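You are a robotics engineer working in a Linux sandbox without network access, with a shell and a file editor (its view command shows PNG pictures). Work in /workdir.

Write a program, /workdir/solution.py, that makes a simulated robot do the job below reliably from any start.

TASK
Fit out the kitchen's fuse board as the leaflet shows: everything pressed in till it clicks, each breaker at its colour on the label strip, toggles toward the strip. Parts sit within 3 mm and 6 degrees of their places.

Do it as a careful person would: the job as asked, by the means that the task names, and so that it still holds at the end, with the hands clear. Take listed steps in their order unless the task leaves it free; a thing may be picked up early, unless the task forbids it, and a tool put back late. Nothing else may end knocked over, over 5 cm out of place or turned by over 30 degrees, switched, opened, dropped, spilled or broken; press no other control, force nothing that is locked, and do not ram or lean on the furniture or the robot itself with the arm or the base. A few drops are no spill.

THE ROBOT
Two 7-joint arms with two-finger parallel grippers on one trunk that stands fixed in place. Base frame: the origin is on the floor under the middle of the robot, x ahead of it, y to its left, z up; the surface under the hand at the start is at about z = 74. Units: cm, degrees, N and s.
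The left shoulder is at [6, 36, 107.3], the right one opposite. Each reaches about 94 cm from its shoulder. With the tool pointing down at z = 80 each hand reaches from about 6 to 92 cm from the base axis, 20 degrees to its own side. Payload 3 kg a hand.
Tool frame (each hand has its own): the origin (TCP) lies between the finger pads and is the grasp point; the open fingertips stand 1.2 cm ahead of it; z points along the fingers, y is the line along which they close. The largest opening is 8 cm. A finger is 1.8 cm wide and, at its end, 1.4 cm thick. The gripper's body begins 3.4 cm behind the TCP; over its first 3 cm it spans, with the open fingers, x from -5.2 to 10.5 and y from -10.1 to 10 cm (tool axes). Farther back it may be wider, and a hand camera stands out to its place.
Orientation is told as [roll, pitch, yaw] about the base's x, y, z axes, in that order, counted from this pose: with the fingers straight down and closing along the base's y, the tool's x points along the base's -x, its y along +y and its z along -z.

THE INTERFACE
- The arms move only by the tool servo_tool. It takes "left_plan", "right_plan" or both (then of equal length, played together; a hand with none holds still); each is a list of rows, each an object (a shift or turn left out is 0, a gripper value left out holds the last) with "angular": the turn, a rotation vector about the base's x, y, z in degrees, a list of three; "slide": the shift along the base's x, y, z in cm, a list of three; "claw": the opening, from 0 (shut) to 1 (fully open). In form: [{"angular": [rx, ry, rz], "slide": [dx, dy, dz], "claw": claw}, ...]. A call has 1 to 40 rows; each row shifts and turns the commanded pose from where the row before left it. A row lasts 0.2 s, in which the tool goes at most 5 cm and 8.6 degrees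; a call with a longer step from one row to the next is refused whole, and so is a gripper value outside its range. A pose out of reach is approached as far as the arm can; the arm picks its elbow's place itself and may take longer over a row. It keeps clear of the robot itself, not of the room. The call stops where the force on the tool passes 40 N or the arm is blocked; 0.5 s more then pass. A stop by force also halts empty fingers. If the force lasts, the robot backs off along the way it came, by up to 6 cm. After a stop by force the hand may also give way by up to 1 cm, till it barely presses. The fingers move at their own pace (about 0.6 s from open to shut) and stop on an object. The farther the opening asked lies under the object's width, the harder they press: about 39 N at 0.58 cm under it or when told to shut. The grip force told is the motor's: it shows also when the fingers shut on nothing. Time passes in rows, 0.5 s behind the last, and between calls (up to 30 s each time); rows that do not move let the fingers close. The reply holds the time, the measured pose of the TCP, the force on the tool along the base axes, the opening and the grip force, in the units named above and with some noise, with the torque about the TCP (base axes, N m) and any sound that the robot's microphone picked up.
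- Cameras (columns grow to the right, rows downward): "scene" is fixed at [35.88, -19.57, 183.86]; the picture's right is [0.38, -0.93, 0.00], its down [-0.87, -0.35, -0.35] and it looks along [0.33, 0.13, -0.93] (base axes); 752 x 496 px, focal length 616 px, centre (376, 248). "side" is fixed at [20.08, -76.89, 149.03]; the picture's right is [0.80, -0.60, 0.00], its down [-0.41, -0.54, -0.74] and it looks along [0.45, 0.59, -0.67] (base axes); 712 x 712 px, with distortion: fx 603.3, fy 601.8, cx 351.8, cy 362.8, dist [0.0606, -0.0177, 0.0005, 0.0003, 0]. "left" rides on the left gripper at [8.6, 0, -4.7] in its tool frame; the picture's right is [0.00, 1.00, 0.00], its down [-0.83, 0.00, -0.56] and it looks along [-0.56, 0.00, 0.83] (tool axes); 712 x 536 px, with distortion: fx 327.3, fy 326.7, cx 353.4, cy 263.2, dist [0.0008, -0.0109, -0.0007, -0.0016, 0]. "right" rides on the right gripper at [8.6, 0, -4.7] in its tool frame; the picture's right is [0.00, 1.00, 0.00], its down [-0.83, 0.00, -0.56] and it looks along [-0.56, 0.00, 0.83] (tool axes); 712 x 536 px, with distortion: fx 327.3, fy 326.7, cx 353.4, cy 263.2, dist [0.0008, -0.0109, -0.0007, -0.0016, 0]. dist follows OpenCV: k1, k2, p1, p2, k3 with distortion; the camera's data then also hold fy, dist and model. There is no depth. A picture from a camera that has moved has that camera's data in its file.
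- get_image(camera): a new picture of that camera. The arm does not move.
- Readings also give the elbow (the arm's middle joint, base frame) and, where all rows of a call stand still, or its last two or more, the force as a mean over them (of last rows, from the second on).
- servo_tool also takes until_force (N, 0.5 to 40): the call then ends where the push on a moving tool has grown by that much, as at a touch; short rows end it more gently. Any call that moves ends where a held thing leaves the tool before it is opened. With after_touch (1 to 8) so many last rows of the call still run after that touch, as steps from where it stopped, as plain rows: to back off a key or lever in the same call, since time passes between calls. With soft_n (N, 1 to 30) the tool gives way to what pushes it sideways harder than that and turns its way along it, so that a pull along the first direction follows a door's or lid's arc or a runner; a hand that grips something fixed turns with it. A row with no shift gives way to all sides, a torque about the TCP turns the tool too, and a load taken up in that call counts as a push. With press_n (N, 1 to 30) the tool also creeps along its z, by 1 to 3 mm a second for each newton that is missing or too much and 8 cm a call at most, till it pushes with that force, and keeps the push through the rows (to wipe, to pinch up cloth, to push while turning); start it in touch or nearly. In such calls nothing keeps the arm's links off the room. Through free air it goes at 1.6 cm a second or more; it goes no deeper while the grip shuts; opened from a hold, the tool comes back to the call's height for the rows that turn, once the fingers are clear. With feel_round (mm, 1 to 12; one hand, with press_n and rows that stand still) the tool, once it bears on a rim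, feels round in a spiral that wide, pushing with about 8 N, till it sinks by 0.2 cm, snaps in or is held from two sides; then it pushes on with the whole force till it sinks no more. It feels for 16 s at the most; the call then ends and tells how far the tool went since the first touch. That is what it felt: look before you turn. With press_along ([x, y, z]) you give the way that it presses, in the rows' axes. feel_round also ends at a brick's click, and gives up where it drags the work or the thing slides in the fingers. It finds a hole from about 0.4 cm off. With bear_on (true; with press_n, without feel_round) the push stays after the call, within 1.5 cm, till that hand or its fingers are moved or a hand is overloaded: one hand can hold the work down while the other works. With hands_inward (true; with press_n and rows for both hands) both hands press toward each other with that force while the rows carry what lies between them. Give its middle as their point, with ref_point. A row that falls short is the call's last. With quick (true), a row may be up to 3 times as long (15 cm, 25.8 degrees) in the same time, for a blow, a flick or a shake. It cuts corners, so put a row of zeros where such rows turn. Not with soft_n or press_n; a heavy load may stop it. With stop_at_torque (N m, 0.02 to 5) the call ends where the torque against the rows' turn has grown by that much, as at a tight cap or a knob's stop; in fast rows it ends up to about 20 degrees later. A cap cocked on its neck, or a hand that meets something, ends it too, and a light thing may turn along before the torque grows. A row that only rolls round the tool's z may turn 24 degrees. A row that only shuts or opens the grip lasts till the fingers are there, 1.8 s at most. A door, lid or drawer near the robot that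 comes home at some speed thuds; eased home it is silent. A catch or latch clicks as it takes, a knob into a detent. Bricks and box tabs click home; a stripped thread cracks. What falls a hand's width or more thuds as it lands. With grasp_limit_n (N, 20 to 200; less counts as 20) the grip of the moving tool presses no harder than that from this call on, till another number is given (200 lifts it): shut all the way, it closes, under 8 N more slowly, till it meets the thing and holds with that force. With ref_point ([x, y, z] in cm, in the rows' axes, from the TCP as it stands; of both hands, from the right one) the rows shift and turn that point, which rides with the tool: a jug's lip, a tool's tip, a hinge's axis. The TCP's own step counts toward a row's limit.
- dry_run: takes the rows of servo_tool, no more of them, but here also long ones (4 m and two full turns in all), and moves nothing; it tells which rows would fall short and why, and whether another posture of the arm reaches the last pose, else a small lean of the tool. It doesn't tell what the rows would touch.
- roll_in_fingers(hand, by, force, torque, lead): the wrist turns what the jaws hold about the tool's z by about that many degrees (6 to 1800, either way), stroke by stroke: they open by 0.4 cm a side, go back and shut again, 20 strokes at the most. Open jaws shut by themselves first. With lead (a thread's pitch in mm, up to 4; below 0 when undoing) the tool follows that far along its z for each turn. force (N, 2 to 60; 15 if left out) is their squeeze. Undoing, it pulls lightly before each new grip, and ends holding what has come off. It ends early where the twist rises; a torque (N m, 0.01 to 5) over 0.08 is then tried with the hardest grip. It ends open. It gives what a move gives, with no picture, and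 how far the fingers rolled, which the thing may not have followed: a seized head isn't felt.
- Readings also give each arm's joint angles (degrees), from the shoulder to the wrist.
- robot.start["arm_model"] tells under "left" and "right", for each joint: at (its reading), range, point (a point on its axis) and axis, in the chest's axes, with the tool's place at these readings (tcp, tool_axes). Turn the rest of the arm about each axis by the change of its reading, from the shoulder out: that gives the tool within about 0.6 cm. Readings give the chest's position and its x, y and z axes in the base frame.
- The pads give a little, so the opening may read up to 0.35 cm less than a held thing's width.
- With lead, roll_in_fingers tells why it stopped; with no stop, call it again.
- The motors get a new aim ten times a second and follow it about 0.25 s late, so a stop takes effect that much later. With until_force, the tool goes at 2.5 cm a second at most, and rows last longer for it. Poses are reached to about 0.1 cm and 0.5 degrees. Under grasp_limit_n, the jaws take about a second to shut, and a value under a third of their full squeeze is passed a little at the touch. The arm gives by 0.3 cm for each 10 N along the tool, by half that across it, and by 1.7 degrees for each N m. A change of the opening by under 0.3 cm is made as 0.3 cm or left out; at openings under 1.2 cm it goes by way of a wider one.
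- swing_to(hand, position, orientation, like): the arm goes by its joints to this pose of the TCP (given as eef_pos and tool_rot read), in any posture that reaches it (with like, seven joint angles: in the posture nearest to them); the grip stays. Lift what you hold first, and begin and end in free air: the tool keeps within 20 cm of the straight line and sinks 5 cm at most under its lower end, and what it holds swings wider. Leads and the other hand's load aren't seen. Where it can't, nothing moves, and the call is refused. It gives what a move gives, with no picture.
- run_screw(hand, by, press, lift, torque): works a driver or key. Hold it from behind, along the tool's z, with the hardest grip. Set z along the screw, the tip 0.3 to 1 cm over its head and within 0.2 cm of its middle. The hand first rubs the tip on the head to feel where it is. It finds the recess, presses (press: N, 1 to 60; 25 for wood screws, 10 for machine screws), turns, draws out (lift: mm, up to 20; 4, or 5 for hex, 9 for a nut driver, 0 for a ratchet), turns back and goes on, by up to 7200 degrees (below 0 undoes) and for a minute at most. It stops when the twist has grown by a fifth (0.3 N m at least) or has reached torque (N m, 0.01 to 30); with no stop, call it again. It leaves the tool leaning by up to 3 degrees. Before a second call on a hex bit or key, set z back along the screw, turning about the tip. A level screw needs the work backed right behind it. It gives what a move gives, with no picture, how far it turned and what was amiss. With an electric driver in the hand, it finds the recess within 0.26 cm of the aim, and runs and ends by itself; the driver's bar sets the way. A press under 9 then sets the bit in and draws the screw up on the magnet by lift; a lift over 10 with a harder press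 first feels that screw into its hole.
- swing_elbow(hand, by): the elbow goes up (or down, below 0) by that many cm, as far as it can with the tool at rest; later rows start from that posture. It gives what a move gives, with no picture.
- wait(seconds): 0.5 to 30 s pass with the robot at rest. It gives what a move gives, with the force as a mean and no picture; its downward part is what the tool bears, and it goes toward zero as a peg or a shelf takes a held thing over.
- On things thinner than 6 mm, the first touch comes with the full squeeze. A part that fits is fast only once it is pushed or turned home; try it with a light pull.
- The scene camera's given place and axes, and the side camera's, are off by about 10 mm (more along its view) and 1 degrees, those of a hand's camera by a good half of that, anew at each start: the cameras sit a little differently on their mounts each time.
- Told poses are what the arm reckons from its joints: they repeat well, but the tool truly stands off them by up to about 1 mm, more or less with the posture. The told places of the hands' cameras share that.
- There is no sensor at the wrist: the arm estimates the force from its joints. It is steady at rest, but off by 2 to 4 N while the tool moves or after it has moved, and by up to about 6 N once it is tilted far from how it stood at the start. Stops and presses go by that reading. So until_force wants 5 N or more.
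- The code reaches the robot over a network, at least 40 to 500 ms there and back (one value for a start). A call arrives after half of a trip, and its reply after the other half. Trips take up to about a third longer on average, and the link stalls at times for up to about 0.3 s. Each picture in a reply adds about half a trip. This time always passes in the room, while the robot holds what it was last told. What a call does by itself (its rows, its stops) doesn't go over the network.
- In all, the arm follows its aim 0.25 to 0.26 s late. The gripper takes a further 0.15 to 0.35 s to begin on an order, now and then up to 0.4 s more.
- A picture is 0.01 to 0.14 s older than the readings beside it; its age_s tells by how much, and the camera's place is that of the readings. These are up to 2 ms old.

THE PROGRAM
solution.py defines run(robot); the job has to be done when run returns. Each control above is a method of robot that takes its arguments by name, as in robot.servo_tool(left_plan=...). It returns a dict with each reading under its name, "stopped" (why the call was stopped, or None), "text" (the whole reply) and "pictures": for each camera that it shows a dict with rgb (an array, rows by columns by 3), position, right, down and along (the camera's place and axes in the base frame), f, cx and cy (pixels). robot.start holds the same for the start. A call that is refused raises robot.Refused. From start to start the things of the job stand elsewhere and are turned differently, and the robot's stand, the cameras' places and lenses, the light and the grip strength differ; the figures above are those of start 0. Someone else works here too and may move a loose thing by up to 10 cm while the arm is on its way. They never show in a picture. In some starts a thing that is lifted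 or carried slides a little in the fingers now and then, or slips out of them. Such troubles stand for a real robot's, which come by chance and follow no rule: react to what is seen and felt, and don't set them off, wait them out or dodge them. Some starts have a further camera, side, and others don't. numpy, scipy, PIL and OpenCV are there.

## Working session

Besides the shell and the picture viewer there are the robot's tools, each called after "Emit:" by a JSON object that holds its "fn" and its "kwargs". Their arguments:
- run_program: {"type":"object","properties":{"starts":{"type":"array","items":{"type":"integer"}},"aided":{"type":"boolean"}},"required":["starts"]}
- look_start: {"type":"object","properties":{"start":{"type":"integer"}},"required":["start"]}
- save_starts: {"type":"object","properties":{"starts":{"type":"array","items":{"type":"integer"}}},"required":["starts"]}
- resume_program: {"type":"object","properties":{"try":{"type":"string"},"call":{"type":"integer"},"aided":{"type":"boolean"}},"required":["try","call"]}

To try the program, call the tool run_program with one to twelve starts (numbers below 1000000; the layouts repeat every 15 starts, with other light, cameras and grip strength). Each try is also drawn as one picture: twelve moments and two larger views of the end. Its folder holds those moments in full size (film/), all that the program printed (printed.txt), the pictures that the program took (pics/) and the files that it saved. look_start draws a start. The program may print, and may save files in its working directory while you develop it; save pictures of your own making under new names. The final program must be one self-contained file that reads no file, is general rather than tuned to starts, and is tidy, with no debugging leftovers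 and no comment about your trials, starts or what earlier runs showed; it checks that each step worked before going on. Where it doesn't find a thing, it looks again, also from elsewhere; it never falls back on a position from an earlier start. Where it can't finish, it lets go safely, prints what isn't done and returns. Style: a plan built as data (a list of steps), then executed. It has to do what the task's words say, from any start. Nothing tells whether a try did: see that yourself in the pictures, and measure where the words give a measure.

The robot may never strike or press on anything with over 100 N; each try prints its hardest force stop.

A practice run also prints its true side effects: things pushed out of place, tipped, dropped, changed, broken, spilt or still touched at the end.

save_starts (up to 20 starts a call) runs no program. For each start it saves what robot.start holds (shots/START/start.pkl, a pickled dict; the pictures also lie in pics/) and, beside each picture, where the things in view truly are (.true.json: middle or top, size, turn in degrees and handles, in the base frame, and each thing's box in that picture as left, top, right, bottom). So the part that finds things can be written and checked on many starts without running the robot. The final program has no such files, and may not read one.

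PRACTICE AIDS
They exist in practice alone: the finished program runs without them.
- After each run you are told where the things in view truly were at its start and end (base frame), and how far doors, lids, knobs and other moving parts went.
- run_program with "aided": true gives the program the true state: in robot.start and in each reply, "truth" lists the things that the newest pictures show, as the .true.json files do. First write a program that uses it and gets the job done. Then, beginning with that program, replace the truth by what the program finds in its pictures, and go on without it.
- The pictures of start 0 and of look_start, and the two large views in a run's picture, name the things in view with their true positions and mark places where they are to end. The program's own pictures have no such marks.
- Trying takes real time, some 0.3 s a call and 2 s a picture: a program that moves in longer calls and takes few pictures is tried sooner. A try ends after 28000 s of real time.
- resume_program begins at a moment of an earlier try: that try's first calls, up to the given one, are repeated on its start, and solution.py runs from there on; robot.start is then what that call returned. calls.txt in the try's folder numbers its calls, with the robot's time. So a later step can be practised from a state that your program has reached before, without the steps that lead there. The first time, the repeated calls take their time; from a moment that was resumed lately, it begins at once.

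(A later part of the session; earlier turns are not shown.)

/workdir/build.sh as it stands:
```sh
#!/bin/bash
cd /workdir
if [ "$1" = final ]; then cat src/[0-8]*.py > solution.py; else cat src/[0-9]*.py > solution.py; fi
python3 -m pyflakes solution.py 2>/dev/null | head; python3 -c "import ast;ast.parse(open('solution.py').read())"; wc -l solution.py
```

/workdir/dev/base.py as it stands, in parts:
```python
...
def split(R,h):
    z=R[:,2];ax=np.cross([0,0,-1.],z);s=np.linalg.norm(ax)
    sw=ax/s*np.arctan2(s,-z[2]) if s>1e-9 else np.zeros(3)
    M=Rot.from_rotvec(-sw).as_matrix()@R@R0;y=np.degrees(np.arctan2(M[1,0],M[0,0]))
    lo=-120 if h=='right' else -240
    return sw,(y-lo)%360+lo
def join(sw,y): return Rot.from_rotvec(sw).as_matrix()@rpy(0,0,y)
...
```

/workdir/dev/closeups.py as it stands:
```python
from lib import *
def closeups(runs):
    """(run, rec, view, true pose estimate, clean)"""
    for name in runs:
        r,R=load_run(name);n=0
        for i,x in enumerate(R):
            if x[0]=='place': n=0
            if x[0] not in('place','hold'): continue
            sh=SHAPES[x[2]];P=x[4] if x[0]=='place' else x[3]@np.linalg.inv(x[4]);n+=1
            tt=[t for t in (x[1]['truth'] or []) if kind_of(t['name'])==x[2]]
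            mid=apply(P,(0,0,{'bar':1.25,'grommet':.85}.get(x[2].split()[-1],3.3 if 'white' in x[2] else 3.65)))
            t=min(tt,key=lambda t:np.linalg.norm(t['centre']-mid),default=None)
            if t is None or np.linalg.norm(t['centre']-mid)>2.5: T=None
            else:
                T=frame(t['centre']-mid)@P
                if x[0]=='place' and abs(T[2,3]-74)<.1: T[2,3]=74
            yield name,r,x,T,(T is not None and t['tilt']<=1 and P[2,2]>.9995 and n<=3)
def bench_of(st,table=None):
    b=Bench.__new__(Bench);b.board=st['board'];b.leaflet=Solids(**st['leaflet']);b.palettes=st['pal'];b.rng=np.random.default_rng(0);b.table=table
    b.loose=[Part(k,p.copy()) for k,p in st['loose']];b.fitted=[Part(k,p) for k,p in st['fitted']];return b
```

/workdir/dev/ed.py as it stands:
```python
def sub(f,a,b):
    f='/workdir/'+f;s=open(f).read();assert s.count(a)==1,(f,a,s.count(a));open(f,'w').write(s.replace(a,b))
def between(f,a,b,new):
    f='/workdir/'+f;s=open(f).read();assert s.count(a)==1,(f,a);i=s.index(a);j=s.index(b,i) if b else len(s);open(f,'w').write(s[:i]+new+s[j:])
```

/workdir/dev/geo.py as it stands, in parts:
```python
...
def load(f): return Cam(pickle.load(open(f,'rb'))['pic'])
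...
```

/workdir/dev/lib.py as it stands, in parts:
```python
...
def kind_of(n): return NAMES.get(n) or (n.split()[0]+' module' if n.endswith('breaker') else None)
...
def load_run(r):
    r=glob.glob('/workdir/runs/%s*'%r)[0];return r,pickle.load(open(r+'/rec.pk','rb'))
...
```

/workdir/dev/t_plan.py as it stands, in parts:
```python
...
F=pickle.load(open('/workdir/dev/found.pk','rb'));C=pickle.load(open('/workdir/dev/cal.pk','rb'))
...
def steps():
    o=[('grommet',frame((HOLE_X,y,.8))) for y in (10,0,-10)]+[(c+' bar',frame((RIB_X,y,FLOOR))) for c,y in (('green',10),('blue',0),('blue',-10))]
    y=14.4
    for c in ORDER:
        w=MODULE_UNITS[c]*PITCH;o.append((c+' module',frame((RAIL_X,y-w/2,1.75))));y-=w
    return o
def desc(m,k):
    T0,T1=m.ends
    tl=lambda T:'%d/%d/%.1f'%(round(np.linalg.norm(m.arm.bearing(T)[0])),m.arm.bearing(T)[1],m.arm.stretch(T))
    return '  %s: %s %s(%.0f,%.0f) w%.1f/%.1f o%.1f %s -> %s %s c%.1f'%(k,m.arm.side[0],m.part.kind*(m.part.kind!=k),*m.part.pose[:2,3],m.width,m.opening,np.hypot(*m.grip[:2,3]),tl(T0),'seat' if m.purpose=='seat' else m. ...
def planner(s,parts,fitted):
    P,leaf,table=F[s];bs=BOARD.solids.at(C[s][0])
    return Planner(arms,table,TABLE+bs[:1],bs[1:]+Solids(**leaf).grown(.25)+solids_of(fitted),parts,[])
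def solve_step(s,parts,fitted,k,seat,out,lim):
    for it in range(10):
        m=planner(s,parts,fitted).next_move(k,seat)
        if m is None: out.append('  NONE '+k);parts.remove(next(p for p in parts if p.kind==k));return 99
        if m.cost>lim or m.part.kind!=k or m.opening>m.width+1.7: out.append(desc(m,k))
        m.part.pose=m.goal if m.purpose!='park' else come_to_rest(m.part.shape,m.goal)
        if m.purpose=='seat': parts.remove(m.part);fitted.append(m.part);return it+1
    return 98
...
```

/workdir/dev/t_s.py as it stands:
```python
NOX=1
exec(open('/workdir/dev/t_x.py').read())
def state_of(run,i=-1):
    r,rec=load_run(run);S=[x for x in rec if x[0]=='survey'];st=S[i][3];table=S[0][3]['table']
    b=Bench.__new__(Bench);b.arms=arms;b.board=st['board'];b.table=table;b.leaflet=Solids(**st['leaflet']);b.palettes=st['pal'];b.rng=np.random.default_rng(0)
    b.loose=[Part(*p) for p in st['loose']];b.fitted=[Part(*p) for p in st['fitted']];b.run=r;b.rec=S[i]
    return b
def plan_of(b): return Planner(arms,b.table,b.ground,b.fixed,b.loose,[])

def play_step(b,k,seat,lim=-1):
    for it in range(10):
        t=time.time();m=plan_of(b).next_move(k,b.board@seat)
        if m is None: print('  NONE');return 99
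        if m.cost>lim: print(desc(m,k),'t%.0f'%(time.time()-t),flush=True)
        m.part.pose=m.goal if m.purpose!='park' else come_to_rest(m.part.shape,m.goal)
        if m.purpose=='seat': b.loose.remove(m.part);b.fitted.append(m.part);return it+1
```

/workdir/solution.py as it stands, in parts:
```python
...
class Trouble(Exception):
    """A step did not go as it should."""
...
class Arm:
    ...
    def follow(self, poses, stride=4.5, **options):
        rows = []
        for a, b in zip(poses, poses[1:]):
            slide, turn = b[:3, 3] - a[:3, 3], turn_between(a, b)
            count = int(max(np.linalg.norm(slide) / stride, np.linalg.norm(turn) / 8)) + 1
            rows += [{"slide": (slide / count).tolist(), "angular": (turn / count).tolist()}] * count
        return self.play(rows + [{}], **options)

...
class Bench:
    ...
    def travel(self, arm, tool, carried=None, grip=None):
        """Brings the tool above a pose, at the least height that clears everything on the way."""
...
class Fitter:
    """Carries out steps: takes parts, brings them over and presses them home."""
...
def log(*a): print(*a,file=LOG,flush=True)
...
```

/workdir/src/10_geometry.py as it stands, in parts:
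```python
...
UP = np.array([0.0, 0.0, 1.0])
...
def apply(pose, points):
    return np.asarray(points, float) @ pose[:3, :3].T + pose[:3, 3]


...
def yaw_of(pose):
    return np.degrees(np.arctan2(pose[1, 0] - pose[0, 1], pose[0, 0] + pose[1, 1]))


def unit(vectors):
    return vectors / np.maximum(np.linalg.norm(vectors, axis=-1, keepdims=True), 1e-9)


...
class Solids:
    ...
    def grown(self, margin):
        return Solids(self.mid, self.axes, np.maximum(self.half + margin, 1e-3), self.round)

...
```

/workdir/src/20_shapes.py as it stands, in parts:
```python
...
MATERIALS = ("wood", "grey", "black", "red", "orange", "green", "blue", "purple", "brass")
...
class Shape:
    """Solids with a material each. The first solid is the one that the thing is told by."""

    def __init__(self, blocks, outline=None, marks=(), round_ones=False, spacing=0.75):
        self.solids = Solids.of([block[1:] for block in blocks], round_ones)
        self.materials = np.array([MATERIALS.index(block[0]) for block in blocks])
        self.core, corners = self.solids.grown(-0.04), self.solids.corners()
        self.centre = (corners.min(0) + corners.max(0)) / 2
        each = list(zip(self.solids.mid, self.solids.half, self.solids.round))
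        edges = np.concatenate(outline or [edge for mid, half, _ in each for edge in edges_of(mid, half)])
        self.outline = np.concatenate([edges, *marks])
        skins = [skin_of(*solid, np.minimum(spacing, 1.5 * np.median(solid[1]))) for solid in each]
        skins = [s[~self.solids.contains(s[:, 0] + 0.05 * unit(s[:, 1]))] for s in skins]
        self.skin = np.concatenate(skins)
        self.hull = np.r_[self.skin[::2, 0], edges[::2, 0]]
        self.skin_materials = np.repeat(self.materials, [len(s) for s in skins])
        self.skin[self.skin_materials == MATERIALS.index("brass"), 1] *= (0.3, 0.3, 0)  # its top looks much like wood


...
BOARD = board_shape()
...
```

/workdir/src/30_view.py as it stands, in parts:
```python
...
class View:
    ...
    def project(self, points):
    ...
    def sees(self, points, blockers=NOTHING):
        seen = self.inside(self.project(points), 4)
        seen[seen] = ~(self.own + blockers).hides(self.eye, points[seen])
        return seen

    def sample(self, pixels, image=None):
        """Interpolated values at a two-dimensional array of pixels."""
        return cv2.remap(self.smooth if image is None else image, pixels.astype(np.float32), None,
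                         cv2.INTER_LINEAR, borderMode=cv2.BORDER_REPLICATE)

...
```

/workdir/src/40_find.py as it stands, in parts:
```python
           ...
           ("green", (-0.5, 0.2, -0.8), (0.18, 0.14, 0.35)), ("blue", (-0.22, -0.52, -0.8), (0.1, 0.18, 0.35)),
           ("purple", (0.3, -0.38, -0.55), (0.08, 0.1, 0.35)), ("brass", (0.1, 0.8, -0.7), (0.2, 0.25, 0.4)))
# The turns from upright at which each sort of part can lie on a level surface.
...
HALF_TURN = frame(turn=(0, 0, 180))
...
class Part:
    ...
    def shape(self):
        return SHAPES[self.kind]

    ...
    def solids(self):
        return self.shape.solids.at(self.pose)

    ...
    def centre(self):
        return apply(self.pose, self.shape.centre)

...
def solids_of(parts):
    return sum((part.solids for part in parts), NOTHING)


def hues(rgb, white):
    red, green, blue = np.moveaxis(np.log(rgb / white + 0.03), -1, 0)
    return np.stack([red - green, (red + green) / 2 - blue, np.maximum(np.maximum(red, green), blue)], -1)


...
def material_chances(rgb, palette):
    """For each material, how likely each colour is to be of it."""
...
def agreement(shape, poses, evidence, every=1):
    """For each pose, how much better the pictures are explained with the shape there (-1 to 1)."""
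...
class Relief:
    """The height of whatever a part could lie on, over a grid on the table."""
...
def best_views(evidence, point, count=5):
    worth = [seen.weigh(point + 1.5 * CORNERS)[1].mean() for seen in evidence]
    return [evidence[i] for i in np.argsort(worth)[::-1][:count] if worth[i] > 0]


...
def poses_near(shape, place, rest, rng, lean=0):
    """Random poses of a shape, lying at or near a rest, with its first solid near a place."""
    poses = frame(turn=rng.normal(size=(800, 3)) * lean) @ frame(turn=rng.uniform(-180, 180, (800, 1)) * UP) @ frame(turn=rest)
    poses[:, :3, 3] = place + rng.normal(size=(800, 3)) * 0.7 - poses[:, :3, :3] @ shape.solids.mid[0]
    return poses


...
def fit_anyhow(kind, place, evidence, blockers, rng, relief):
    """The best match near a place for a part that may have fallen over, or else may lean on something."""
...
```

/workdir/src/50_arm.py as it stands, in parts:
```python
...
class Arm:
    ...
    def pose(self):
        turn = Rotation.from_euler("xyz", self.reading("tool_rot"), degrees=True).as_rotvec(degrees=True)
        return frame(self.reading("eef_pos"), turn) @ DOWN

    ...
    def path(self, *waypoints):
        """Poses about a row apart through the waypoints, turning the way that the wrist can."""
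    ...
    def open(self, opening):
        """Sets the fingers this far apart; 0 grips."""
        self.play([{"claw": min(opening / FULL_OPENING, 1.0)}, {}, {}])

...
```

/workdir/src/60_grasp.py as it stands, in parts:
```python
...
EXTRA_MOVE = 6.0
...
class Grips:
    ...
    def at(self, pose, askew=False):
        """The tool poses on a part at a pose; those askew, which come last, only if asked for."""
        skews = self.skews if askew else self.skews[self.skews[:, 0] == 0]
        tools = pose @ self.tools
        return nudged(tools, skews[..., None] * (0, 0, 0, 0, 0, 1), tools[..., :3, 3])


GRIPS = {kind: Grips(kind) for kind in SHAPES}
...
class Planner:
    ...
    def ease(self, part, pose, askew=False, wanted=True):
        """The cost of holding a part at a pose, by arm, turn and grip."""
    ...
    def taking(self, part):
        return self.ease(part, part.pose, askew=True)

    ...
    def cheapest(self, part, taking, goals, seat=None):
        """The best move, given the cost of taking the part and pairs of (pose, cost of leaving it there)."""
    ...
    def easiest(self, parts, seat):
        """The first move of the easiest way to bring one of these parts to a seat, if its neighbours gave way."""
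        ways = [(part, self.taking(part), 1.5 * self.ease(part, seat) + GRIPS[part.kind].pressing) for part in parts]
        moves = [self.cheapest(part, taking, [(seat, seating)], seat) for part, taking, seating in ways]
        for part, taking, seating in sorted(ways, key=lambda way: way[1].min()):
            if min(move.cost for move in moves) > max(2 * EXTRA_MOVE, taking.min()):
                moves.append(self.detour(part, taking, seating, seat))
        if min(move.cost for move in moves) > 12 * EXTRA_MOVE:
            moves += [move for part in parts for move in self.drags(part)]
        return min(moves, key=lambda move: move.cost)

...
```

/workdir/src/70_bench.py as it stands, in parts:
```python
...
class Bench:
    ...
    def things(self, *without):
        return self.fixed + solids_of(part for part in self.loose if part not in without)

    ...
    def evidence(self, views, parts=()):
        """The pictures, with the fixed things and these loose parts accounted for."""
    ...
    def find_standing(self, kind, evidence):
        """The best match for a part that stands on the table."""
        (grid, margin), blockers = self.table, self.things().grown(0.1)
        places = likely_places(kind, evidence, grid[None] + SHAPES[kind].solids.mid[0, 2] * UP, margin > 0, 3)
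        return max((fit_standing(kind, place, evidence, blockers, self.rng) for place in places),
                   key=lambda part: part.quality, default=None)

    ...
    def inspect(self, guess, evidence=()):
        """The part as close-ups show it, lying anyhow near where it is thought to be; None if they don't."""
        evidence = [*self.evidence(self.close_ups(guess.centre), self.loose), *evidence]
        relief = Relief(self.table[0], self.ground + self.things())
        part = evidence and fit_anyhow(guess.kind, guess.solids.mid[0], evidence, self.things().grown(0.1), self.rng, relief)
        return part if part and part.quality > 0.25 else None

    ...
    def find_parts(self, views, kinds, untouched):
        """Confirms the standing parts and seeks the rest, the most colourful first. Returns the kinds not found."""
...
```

View /workdir/v/a.png

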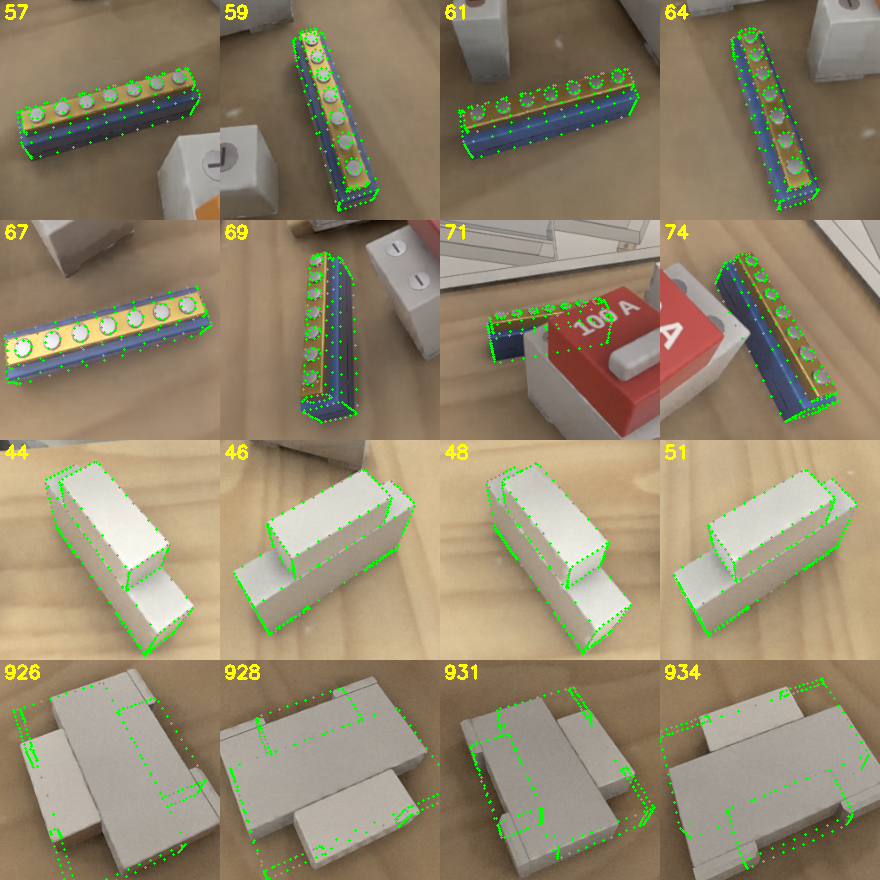

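```bash
cd /workdir && export OMP_NUM_THREADS=1 && cat > dev/t_hue.py <<'E'
exec(open('/workdir/dev/t_s.py').read())
H={}
for run in sorted(glob.glob('/workdir/runs/02[04]*/rec.pk')):
    r=run[:-7];R=pickle.load(open(run,'rb'));S=[x for x in R if x[0]=='survey'][0];st=S[3]
    parts=[Part(*p) for p in st['loose']];al=solids_of(parts)+BOARD.solids.at(st['board'])
    V=[rv(r,d) for d in S[1]][:14]
    for p in parts:
        if p.sort=='bar' or p.kind.startswith('white'):
            pts=apply(p.pose,p.shape.skin[:,0])[p.shape.skin_materials==p.shape.materials[0]];nr=unit(p.shape.skin[:,1]@p.pose[:3,:3].T)[p.shape.skin_materials==p.shape.materials[0]]
            for v in V:
                k=v.sees(pts,al.grown(-.04))&((nr*unit(v.eye-pts)).sum(1)>.4)&(np.linalg.norm(v.eye-pts,axis=1)<42)
                if k.sum()>8:
                    c=v.sample(v.project(pts[k])[None])[0];H.setdefault(p.kind,[]).append([*np.median(hues(c,st['pal'][v.camera][0]),0),material_chances(c,st['pal'][v.camera])[p.shape.materials[0]].mean()])
for k,h in H.items():
    h=np.array(h);print(k,len(h));print(np.percentile(h,[5,25,50,75,95],axis=0).round(2))
E
python3 dev/t_hue.py; cat dev/t_find.py | head -30
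```

```text
green bar 64
[[-0.56  0.19 -1.23  0.51]
 [-0.49  0.29 -1.14  0.72]
 [-0.42  0.33 -0.98  0.83]
 [-0.36  0.37 -0.88  0.95]
 [-0.19  0.41 -0.72  0.99]]
blue bar 165
[[-0.28 -0.63 -1.04  0.41]
 [-0.23 -0.56 -0.91  0.66]
 [-0.17 -0.48 -0.83  0.89]
 [-0.08 -0.35 -0.7   0.99]
 [ 0.   -0.16 -0.54  1.  ]]
white module 126
[[-0.   -0.02 -0.6   0.9 ]
 [ 0.   -0.01 -0.42  0.99]
 [ 0.01  0.   -0.05  1.  ]
 [ 0.04  0.05  0.06  1.  ]
 [ 0.08  0.12  0.15  1.  ]]
from closeups import *
for s in map(int,sys.argv[1:]):
    S,R,L,B=calsurvey(s);T=truth(s);b=Bench.__new__(Bench);b.board=B;b.rng=np.random.default_rng(0);b.loose=[];b.fitted=[];b.leaflet=NOTHING
    class A: pass
    b.arms=[A(),A()];b.arms[0].side='right';b.arms[1].side='left';t=time.time()
    plan=make_plan(b.learn_room(R+L));t1=time.time();miss=b.find_parts(R+L,[p.kind for p in plan]);t2=time.time()
    q1=[p.quality for p in b.loose];m2=b.find_parts(R+L,[p.kind for p in plan]);t3=time.time()
    err=[];
    for k,P in T:
        p=min((p for p in b.loose if p.kind==k),key=lambda p:np.linalg.norm(p.pose[:3,3]-P[:3,3]));a=(yaw_of(p.pose)-yaw_of(P)+180)%360-180
        err.append((np.linalg.norm(p.pose[:3,3]-P[:3,3]),0 if k=='grommet' else abs(a)))
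        if err[-1][0]>.25 or err[-1][1]>3: print('   ',k,P[:2,3],yaw_of(P),p.pose[:3,3],yaw_of(p.pose))
    print(s,len(plan),miss,m2,'err',np.max(err,0),'q',np.sort(q1)[:3].round(2),min(b.loose,key=lambda p:p.quality).kind,[p.kind for p in b.loose if not p.standing],'t %.1f %.1f %.1f'%(t1-t,t2-t1,t3-t2))
```

```bash
cd /workdir && export OMP_NUM_THREADS=1 && python3 - <<'E'
exec(open('dev/ed.py').read())
sub('src/20_shapes.py','''"""Solids with a material each. The first solid is the one that the thing is told by."""''','''"""Solids with a material each. The thing is told by the first material, whose middle is its anchor."""''')
sub('src/20_shapes.py','''        self.skin[self.skin_materials == MATERIALS.index("brass"), 1]''','''        self.anchor = self.skin[self.skin_materials == self.materials[0], 0].mean(0)
        self.skin[self.skin_materials == MATERIALS.index("brass"), 1]''')
sub('src/40_find.py','with its first solid near a place','with its anchor near a place')
sub('src/40_find.py','poses[:, :3, :3] @ shape.solids.mid[0]','poses[:, :3, :3] @ shape.anchor')
sub('src/70_bench.py','SHAPES[kind].solids.mid[0, 2] * UP','SHAPES[kind].anchor[2] * UP')
sub('src/70_bench.py','''        part = evidence and fit_anyhow(guess.kind, guess.solids.mid[0], evidence, self.things().grown(0.1), self.rng, relief)
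''','''        place = apply(guess.pose, guess.shape.anchor)
        part = evidence and fit_anyhow(guess.kind, place, evidence, self.things().grown(0.1), self.rng, relief)
''')
sub('src/40_find.py','''           ("purple", (0.3, -0.38, -0.55), (0.08, 0.1, 0.35)), ("brass"''','''           ("blue", (-0.03, -0.25, -1.2), (0.07, 0.09, 0.35)),
           ("purple", (0.3, -0.38, -0.55), (0.08, 0.1, 0.35)), ("brass"''')
E
cat > dev/t_first.py <<'E'
exec(open('/workdir/dev/t_s.py').read())
# first survey again from the recorded tour
for run in sorted(f for a in sys.argv[1:] for f in glob.glob('/workdir/runs/%s*/rec.pk'%a)):
    b=state_of(os.path.basename(run[:-7]),0);V=[rv(b.run,d) for d in b.rec[1]][:14];was=b.loose;b.loose=[];b.close_ups=lambda p:[];t=time.time()
    slow=[];f=b.find_anyhow;b.find_anyhow=lambda k,e:slow.append(k) or f(k,e)
    miss=b.find_parts(V,b.rec[2],True)
    d=[min(np.linalg.norm((p.pose-q.pose)[:3]*((0,0,0,1) if p.sort=='grommet' else (.3,.3,0,1) if p.has_toggle else (0,0,1,1))) for p in b.loose if p.kind==q.kind) for q in was]
    print(run[14:-7],miss,slow,'diff %.2f'%max(d),[(p.kind[:3]+p.kind[-3],round(p.quality,2)) for p in sorted(b.loose,key=lambda p:p.quality)[:3]],'t%.0f'%(time.time()-t),flush=True)
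E
(python3 dev/t_first.py 024 > /tmp/a.txt &  python3 dev/t_first.py 020 > /tmp/b.txt; wait); cat /tmp/a.txt /tmp/b.txt
```

```text
024_start17 [] ['blue bar'] diff 0.04 [('blub', np.float32(0.34)), ('bluu', np.float32(0.46)), ('greb', np.float32(0.47))] t15
024_start44 [] [] diff 0.01 [('blub', np.float32(0.39)), ('grom', np.float32(0.49)), ('blub', np.float32(0.5))] t9
024_start59 [] ['blue bar'] diff 0.04 [('blub', np.float32(0.35)), ('greb', np.float32(0.46)), ('blub', np.float32(0.46))] t16
024_start64 [] [] diff 0.00 [('puru', np.float32(0.43)), ('blub', np.float32(0.45)), ('blub', np.float32(0.45))] t10
024_start65 [] ['blue bar'] diff 0.03 [('greb', np.float32(0.36)), ('blub', np.float32(0.36)), ('puru', np.float32(0.44))] t17
024_start69 [] ['white module'] diff 0.86 [('whiu', np.float32(0.27)), ('blub', np.float32(0.51)), ('greb', np.float32(0.52))] t25
024_start70 [] ['blue bar', 'blue bar'] diff 0.26 [('blub', np.float32(0.26)), ('blub', np.float32(0.34)), ('greb', np.float32(0.38))] t18
024_start71 [] ['green bar', 'blue bar'] diff 50.11 [('greb', np.float32(0.26)), ('blub', np.float32(0.35)), ('blub', np.float32(0.44))] t16
024_start72 [] [] diff 0.01 [('greb', np.float32(0.39)), ('blub', np.float32(0.4)), ('blub', np.float32(0.44))] t6
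024_start75 [] ['blue bar'] diff 0.01 [('blub', np.float32(0.37)), ('puru', np.float32(0.45)), ('greb', np.float32(0.48))] t11
020_start44 [] [] diff 0.02 [('blub', np.float32(0.4)), ('blub', np.float32(0.49)), ('grom', np.float32(0.52))] t9
020_start45 [] ['blue bar'] diff 0.02 [('blub', np.float32(0.33)), ('puru', np.float32(0.46)), ('greb', np.float32(0.47))] t18
020_start56 [] ['green bar', 'blue bar'] diff 0.11 [('blub', np.float32(0.29)), ('greb', np.float32(0.31)), ('blub', np.float32(0.41))] t26
020_start59 [] ['blue bar'] diff 0.10 [('blub', np.float32(0.35)), ('greb', np.float32(0.47)), ('grom', np.float32(0.49))] t16
020_start61 [] [] diff 0.02 [('puru', np.float32(0.35)), ('greb', np.float32(0.44)), ('blub', np.float32(0.46))] t9
020_start63 [] [] diff 0.01 [('orau', np.float32(0.4)), ('blub', np.float32(0.4)), ('grom', np.float32(0.4))] t10
020_start64 [] [] diff 0.01 [('puru', np.float32(0.43)), ('grom', np.float32(0.44)), ('blub', np.float32(0.46))] t8
020_start65 [] ['green bar', 'blue bar'] diff 0.02 [('greb', np.float32(0.39)), ('blub', np.float32(0.42)), ('puru', np.float32(0.44))] t17
020_start66 [] ['green bar', 'blue bar'] diff 0.19 [('greb', np.float32(0.34)), ('blub', np.float32(0.41)), ('bluu', np.float32(0.44))] t17
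020_start67 [] ['green bar', 'blue bar', 'purple module', 'grommet'] diff 0.22 [('greb', np.float32(0.29)), ('blub', np.float32(0.29)), ('grom', np.float32(0.36))] t35
020_start68 ['blue bar'] ['blue bar', 'blue bar'] diff 16.81 [('blub', np.float32(0.25)), ('orau', np.float32(0.35)), ('grom', np.float32(0.37))] t21
```

```bash
cd /workdir && export OMP_NUM_THREADS=1 && cat > dev/t_ins.py <<'E'
exec(open('/workdir/dev/t_s.py').read())
# recorded close-up inspections again (close-ups plus that survey's tour)
for run in sorted(f for a in sys.argv[1:] for f in glob.glob('/workdir/runs/%s*/rec.pk'%a)):
    n=os.path.basename(run[:-7]);r,R=load_run(n);b=state_of(n,0);out=[];done=[]
    for i,x in enumerate(R):
        if x[0]!='inspect': continue
        g=Part(x[2],x[3])
        if x[4] is not None and any(k==x[2] and np.linalg.norm(g.centre-c)<1 for k,c in done): continue
        done.append((x[2],g.centre));st=x[5];b.loose=[Part(*p) for p in st['loose']];b.fitted=[Part(*p) for p in st['fitted']]
        S=next((y for y in R[i:] if y[0]=='survey'),None);V=[rv(r,d) for d in x[1]];b.close_ups=lambda p:V
        ev=b.evidence([rv(r,d) for d in S[1]],b.loose) if S and S[1][0]['call']<x[1][0]['call'] else []
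        ev=[*b.evidence(V,b.loose),*ev];p=fit_anyhow(g.kind,apply(g.pose,g.shape.anchor),ev,b.things().grown(.1),b.rng,Relief(b.table[0],b.ground+b.things()))
        T=[t for v in V for t in v.truth or [] if kind_of(t['name'])==g.kind and np.linalg.norm(t['centre']-p.centre)<2]
        a=agreement(p.shape,p.pose[None],best_views(ev,p.centre))[0]
        out.append('%s%s q%.2f a%.2f %s'%(g.kind[:3],g.kind[-3],p.quality,a,'e%.2f/%.0f'%(np.linalg.norm(T[0]['centre']-p.centre),np.degrees(np.arccos(min(1,p.pose[2,2])))-T[0]['tilt']) if T else 'NOTRUTH' if x[4] is not None else 'FALSE?'))
    print(n,' | '.join(out),flush=True)
E
(python3 dev/t_ins.py 024_start{17,44,59,64,65,69} > /tmp/a.txt &  python3 dev/t_ins.py 024_start7{0,1,2,5} > /tmp/b.txt; wait); cat /tmp/a.txt /tmp/b.txt
```

```text
024_start17 blub q0.56 a0.69 e0.06/0 | greb q0.50 a0.62 e0.07/0 | blau q0.63 a0.84 e0.04/1 | orau q0.66 a0.92 e0.06/-0 | orau q0.49 a0.76 NOTRUTH | blau q0.46 a0.82 e0.09/-0 | blau q0.51 a0.81 e0.08/-0
024_start44 blub q0.54 a0.65 e0.07/0
024_start59 blub q0.57 a0.66 e0.05/0 | blub q0.29 a0.40 e0.06/0 | blub q0.06 a0.13 e1.93/1 | orau q0.47 a0.57 e0.08/0 | greb q0.56 a0.81 e0.15/2 | blub q0.60 a0.70 e0.08/0 | orau q0.45 a0.52 e0.14/0
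024_start64 grom q0.90 a0.90 e0.07/0 | greb q0.56 a0.66 e0.06/0
024_start65 blub q0.46 a0.54 e0.12/0 | greb q0.42 a0.50 e0.06/0 | grom q0.91 a0.93 e0.03/0
024_start69 whiu q0.35 a0.46 e0.04/0 | greb q0.62 a0.77 e0.07/0 | bluu q0.64 a0.89 e0.10/-0 | greu q0.59 a0.74 e0.08/0
024_start70 blub q0.41 a0.66 e0.10/0 | blub q0.39 a0.52 e0.14/0
024_start71 greb q0.11 a0.41 FALSE? | greb q0.43 a0.54 e0.09/0 | blub q0.36 a0.52 e0.05/0
024_start72 blub q0.38 a0.56 e0.07/0
024_start75 blub q0.53 a0.63 e0.11/0 | grom q0.87 a0.89 e0.18/0 | greb q0.46 a0.57 e0.15/0 | orau q0.59 a0.89 e0.21/-0 | blau q0.53 a0.84 e0.21/-0 | whiu q0.59 a0.93 NOTRUTH | orau q0.59 a0.93 NOTRUTH | blau q0.53 a0.81 e0.14/-0 | blau q0.65 a0.78 e0.16/0 | whiu q0.59 a0.93 FALSE? | whiu q0.60 a0.92 FALSE? | whiu q0.59 a0.93 FALSE? | whiu q0.08 a0.34 FALSE?
```

```bash
cd /workdir && cat dev/t_plan.py dev/t_x.py
```

```text
exec(open('/workdir/dev/lib.py').read())
F=pickle.load(open('/workdir/dev/found.pk','rb'));C=pickle.load(open('/workdir/dev/cal.pk','rb'))
st=load_run('016_start44')[1][0][3];F[44]=(st['loose'],{**st['leaflet'],'half':st['leaflet']['half']-.5},st['table']);C[44]=(st['board'],)
class Rb: start=pickle.load(open('/workdir/shots/0/start.pkl','rb'))
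arms=[Arm(Rb,'right'),Arm(Rb,'left')]
ORDER='red black purple blue orange green white black purple purple orange green white'.split()
def steps():
    o=[('grommet',frame((HOLE_X,y,.8))) for y in (10,0,-10)]+[(c+' bar',frame((RIB_X,y,FLOOR))) for c,y in (('green',10),('blue',0),('blue',-10))]
    y=14.4
    for c in ORDER:
        w=MODULE_UNITS[c]*PITCH;o.append((c+' module',frame((RAIL_X,y-w/2,1.75))));y-=w
    return o
def desc(m,k):
    T0,T1=m.ends
    tl=lambda T:'%d/%d/%.1f'%(round(np.linalg.norm(m.arm.bearing(T)[0])),m.arm.bearing(T)[1],m.arm.stretch(T))
    return '  %s: %s %s(%.0f,%.0f) w%.1f/%.1f o%.1f %s -> %s %s c%.1f'%(k,m.arm.side[0],m.part.kind*(m.part.kind!=k),*m.part.pose[:2,3],m.width,m.opening,np.hypot(*m.grip[:2,3]),tl(T0),'seat' if m.purpose=='seat' else m.purpose+'%s up%.0f'%(m.goal[:2,3].round(),np.degrees(np.arccos(min(1,m.goal[2,2])))),tl(T1),m.cost)
def planner(s,parts,fitted):
    P,leaf,table=F[s];bs=BOARD.solids.at(C[s][0])
    return Planner(arms,table,TABLE+bs[:1],bs[1:]+Solids(**leaf).grown(.25)+solids_of(fitted),parts,[])
def solve_step(s,parts,fitted,k,seat,out,lim):
    for it in range(10):
        m=planner(s,parts,fitted).next_move(k,seat)
        if m is None: out.append('  NONE '+k);parts.remove(next(p for p in parts if p.kind==k));return 99
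        if m.cost>lim or m.part.kind!=k or m.opening>m.width+1.7: out.append(desc(m,k))
        m.part.pose=m.goal if m.purpose!='park' else come_to_rest(m.part.shape,m.goal)
        if m.purpose=='seat': parts.remove(m.part);fitted.append(m.part);return it+1
    return 98
if __name__=='__main__' and 'NOMAIN' not in globals():
  for s in map(int,sys.argv[1:]):
    t=time.time();parts=[Part(k,p@HALF_TURN if abs(yaw_of(p))>90 else p) for k,p in F[s][0]];fitted=[];out=[]
    n=sum(solve_step(s,parts,fitted,k,C[s][0]@seat,out,21) for k,seat in steps())
    print(s,'moves',n,'t %.1f'%(time.time()-t));print('\n'.join(out),flush=True)
NOMAIN=1
exec(open('/workdir/dev/t_plan.py').read())
def why(pl,p,N=8):
    g=GRIPS[p.kind];T=g.at(p.pose,True);print(p.kind,p.centre,yaw_of(p.pose))
    for a in arms:
        st=a.stretch(T);tw=a.bearing(T)[2]
        ok=np.isfinite(g.costs)&np.isfinite(a.strain(T))&(abs(T[...,2,1])<.7)
        if not ok.any(): continue
        idx=np.argwhere(ok);h=hand_at(T[ok],g.openings[ok],np.broadcast_to(g.widths,ok.shape)[ok]);h=h.grown(np.tile(0.2*(FINGER_SIDES==0),ok.sum())[:,None]);fa=a.forearm(T[ok])
        G=lambda o:np.c_[h.gaps(o,3).reshape(ok.sum(),-1),fa.gaps(o,3)]
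        gr,fx,al=G(pl.ground),G(pl.fixed),G(solids_of(q for q in pl.parts if q is not p))
        good=np.flatnonzero(gr.min(1)>=.08);print(a.side,ok.sum(),len(good))
        for k in good[np.argsort(-(np.minimum(fx.min(1),.5)+.1*np.minimum(al.min(1),.5))[good])][:N]:
            i,j=idx[k];print('  ',i,'w%.2f tilt %.0f st %.1f twist %.0f'%(g.widths[j],tilt_of(T[i,j]),st[i,j],tw[i,j]),g.tools[0,j,:3,3].round(1),'fixed %.1f (box %d) loose %.1f (box %d)'%(fx[k].min(),fx[k].argmin(),al[k].min(),al[k].argmin()))
if 'NOX' not in globals():
    parts=[Part(k,p) for k,p in F[44][0]];pl=planner(44,parts,[])
    why(pl,[q for q in parts if q.kind=='green bar'][0])
    for q in parts:
        if q.kind=='blue bar': print(q.centre,pl.taking(q).min(),pl.taking(q,*parts).min())
```

```bash
cd /workdir && export OMP_NUM_THREADS=1 && (python3 dev/t_plan.py 30 31 32 33 34 35 36 > /tmp/a0.txt & python3 dev/t_plan.py 37 38 39 40 41 42 43 44 > /tmp/b0.txt; wait); grep -h moves /tmp/a0.txt /tmp/b0.txt | tr '\n' ';'; python3 - <<'E'
exec(open('dev/ed.py').read())
sub('src/70_bench.py','part.quality > 0.25 else None','part.quality > 0.2 else None')
sub('src/60_grasp.py','''        """The first move of the easiest way to bring one of these parts to a seat, if its neighbours gave way."""
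        ways = [(part, self.taking(part), 1.5 * self.ease(part, seat) + GRIPS[part.kind].pressing) for part in parts]
''','''        """The first move of the easiest way to bring one of these parts to a seat, if its neighbours gave way.

        Seats are filled from left to right, so the parts farther right are rather kept for later."""
        ways = [(part, self.taking(part) + rank * EXTRA_MOVE / 2, 1.5 * self.ease(part, seat) + GRIPS[part.kind].pressing)
                for rank, part in enumerate(sorted(parts, key=lambda part: -part.centre[1]))]
''')
E
echo; (python3 dev/t_plan.py 30 31 32 33 34 35 36 > /tmp/a.txt & python3 dev/t_plan.py 37 38 39 40 41 42 43 44 > /tmp/b.txt; wait); grep -h moves /tmp/a.txt /tmp/b.txt | tr '\n' ';'; grep -h NONE /tmp/a.txt /tmp/b.txt
```

```text
30 moves 26 t 7.5;31 moves 25 t 7.1;32 moves 27 t 8.0;33 moves 26 t 8.2;34 moves 27 t 7.8;35 moves 28 t 9.6;36 moves 26 t 9.8;37 moves 25 t 7.6;38 moves 26 t 9.1;39 moves 27 t 10.7;40 moves 26 t 10.1;41 moves 25 t 8.5;42 moves 25 t 9.5;43 moves 24 t 6.5;44 moves 25 t 8.2;
30 moves 26 t 9.2;31 moves 25 t 8.9;32 moves 27 t 10.1;33 moves 26 t 9.3;34 moves 27 t 9.0;35 moves 28 t 9.3;36 moves 26 t 9.9;37 moves 25 t 8.7;38 moves 26 t 10.7;39 moves 27 t 11.9;40 moves 26 t 11.0;41 moves 25 t 8.4;42 moves 25 t 8.7;43 moves 21 t 4.5;44 moves 25 t 8.1;
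```

```bash
cd /workdir && export OMP_NUM_THREADS=1 && python3 - <<'E'
NOMAIN=1
exec(open('/workdir/dev/t_plan.py').read())
s=30;parts=[Part(k,p@HALF_TURN if abs(yaw_of(p))>90 else p) for k,p in F[s][0]];fitted=[];out=[]
for k,seat in steps():
    if k.split()[0] in('orange','green','white','blue') and k.endswith('module'):
        pl=planner(s,parts,fitted);p=max((p for p in parts if p.kind==k),key=lambda p:p.centre[1]);S=C[s][0]@seat
        se=1.5*pl.ease(p,S)+GRIPS[k].pressing;m=pl.cheapest(p,pl.taking(p),[(S,se)],S);out.append('     direct'+desc(m,k)+' left seat min %.1f'%se[1].min())
    solve_step(s,parts,fitted,k,C[s][0]@seat,out,-1)
print('\n'.join(out))
E
```

```text
  grommet: r (86,-58) w3.0/4.6 o0.0 20/151/69.4 -> seat 20/164/69.5 c6.3
  grommet: r (63,-58) w3.0/4.6 o0.0 10/67/53.3 -> seat 10/0/68.2 c4.1
  grommet: l (75,25) w3.0/4.6 o0.0 10/-75/60.8 -> park[59. -9.] up0 10/-15/59.3 c10.6
  grommet: r (59,-9) w3.0/4.6 o0.0 5/29/50.6 -> seat 5/0/67.9 c1.0
  green bar: r (94,-38) w7.0/8.0 o0.9 35/171/71.3 -> park[ 73. -72.] up0 35/90/64.2 c17.5
  green bar: r (73,-72) w1.4/3.0 o0.0 10/0/65.4 -> seat 10/89/68.8 c2.0
  blue bar: l (82,25) w1.4/3.0 o0.0 0/-110/69.3 -> park[59. -9.] up0 0/-90/62.1 c10.8
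  blue bar: r (59,-9) w7.0/8.0 o0.0 0/0/52.3 -> seat 0/0/66.9 c3.2
  blue bar: l (88,12) w7.0/8.0 o0.1 30/-167/70.8 -> park[ 59. -13.] up0 30/-194/58.4 c21.2
  blue bar: r (59,-13) w7.0/8.0 o0.0 10/0/53.6 -> seat 10/0/68.5 c0.9
  red module: l (78,5) w4.5/6.1 o0.3 10/-77/68.4 -> seat 10/-90/66.7 c0.4
  black module: r (64,5) w4.5/6.1 o0.3 0/61/62.7 -> seat 0/89/62.5 c0.0
  purple module: r (63,13) w4.5/6.1 o0.3 0/106/66.3 -> seat 0/89/61.5 c0.9
     direct  blue module: r (63,20) w4.5/6.1 o0.3 5/83/69.6 -> seat 5/89/60.3 c1.7 left seat min 4.6
  blue module: r (63,20) w4.5/6.1 o0.3 5/83/69.6 -> seat 5/89/60.3 c1.7
     direct  orange module: l (76,11) w4.5/6.1 o0.3 15/-61/62.6 -> seat 15/-90/71.2 c8.7 left seat min 8.5
  orange module: r (73,-48) w4.5/6.1 o0.3 0/114/59.9 -> seat 0/89/60.3 c3.9
     direct  green module: r (77,19) w4.5/6.1 o0.4 85/-92/101.4 -> seat 85/-90/72.8 cinf left seat min inf
  green module: r (62,-39) w4.5/6.1 o0.3 0/104/47.9 -> seat 0/89/59.7 c3.9
     direct  white module: r (64,29) w4.5/6.1 o0.4 85/-52/88.1 -> seat 85/-90/71.8 cinf left seat min inf
  white module: r (75,-55) w4.5/6.1 o0.3 0/123/63.3 -> seat 0/89/59.2 c3.9
  black module: r (74,-39) w4.5/6.1 o0.3 0/104/60.1 -> seat 0/89/58.6 c0.0
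  purple module: r (60,-45) w4.5/6.1 o0.3 0/99/46.2 -> seat 0/89/58.0 c0.9
  purple module: r (62,-52) w4.5/6.1 o0.3 0/102/50.1 -> seat 0/89/57.7 c0.9
     direct  orange module: r (76,11) w4.5/6.1 o0.4 85/-61/84.2 -> seat 85/-90/67.5 cinf left seat min inf
  orange module: l (76,11) w4.5/6.1 o0.3 0/-61/66.1 -> park[67.  9.] up0 0/-120/58.2 c7.3
  orange module: r (67,9) w4.5/6.1 o0.3 0/59/67.0 -> seat 0/89/57.4 c0.9
     direct  green module: r (77,19) w4.5/6.1 o0.4 85/-92/101.4 -> seat 85/-90/66.7 cinf left seat min inf
  green module: l (77,19) w4.5/6.1 o0.3 0/-92/64.7 -> park[67.  9.] up0 0/-120/58.2 c7.5
  green module: r (67,9) w4.5/6.1 o0.3 0/59/67.0 -> seat 0/89/57.2 c0.9
     direct  white module: r (64,29) w4.5/6.1 o0.4 85/-52/88.1 -> seat 85/-90/66.0 cinf left seat min inf
  white module: l (64,29) w4.5/6.1 o0.3 0/-52/50.2 -> park[62. 15.] up0 0/-120/51.8 c7.5
  white module: r (62,15) w4.5/6.1 o0.3 0/59/67.3 -> seat 0/89/57.0 c0.9
```

```bash
cd /workdir && python3 - <<'E'
exec(open('dev/ed.py').read())
sub('src/60_grasp.py','''        """The first move of the easiest way to bring one of these parts to a seat, if its neighbours gave way.

        Seats are filled from left to right, so the parts farther right are rather kept for later."""
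        ways = [(part, self.taking(part) + rank * EXTRA_MOVE / 2, 1.5 * self.ease(part, seat) + GRIPS[part.kind].pressing)
                for rank, part in enumerate(sorted(parts, key=lambda part: -part.centre[1]))]
''','''        """The first move of the easiest way to bring one of these parts to a seat, if its neighbours gave way."""
        ways = [(part, self.taking(part), 1.5 * self.ease(part, seat) + GRIPS[part.kind].pressing) for part in parts]
''')
E
cat > dev/stress.py <<'E'

# ---- development only: lets go of parts over the board, to practise the recovery
SR=[None];DONE=set();STEP=[None];CHANCE={'grommet':.35,'bar':.45,'module':.22}
_co=Fitter.carry_out
def co(s,step,kinds):
    STEP[0]=step;log('STEP',step.kind,step.place)
    if SR[0] is None: SR[0]=np.random.default_rng(int(s.bench.mounts['right'][0]*1e6)%2**31)
    STEP.append(SR[0].random()<CHANCE[step.kind.split()[-1]]*(2 if step.kind=='white module' else 1))
    try: _co(s,step,kinds)
    except Trouble as e:
        print('FAILED',step.kind,step.place,e);log('FAILED',step.kind,step.place,e);DONE.add(step.place)
        if len(DONE)>1: raise
Fitter.carry_out=co
_ph=Fitter.press_home
def ph(s,move):
    if STEP[-1] is True:
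        STEP.append(False);arm=move.arm;go=arm.go
        def cut(*w,**k):
            P=arm.path(arm.pose,*w);loc=apply(np.linalg.inv(s.bench.board),P[:,:3,3]);over=np.flatnonzero((abs(loc[:,0])<12)&(abs(loc[:,1])<18))
            arm.follow(P[:SR[0].choice(over)+1]);arm.open(move.width+.8);log('  LETGO',move.part.kind,arm.pose[:3,3]);raise Trouble('test drop of the '+move.part.kind)
        arm.go=cut
        try: s.bench.travel(arm,move.goal@move.grip,move.part,move.grip)
        finally: del arm.go
    _ph(s,move)
Fitter.press_home=ph
E
./build.sh && cat dev/stress.py >> solution.py && cp -r src src_025 && rm -rf runs/00* runs/01[2-5]* && du -sh runs
```

```text
1769 solution.py
3.1G	runs
```

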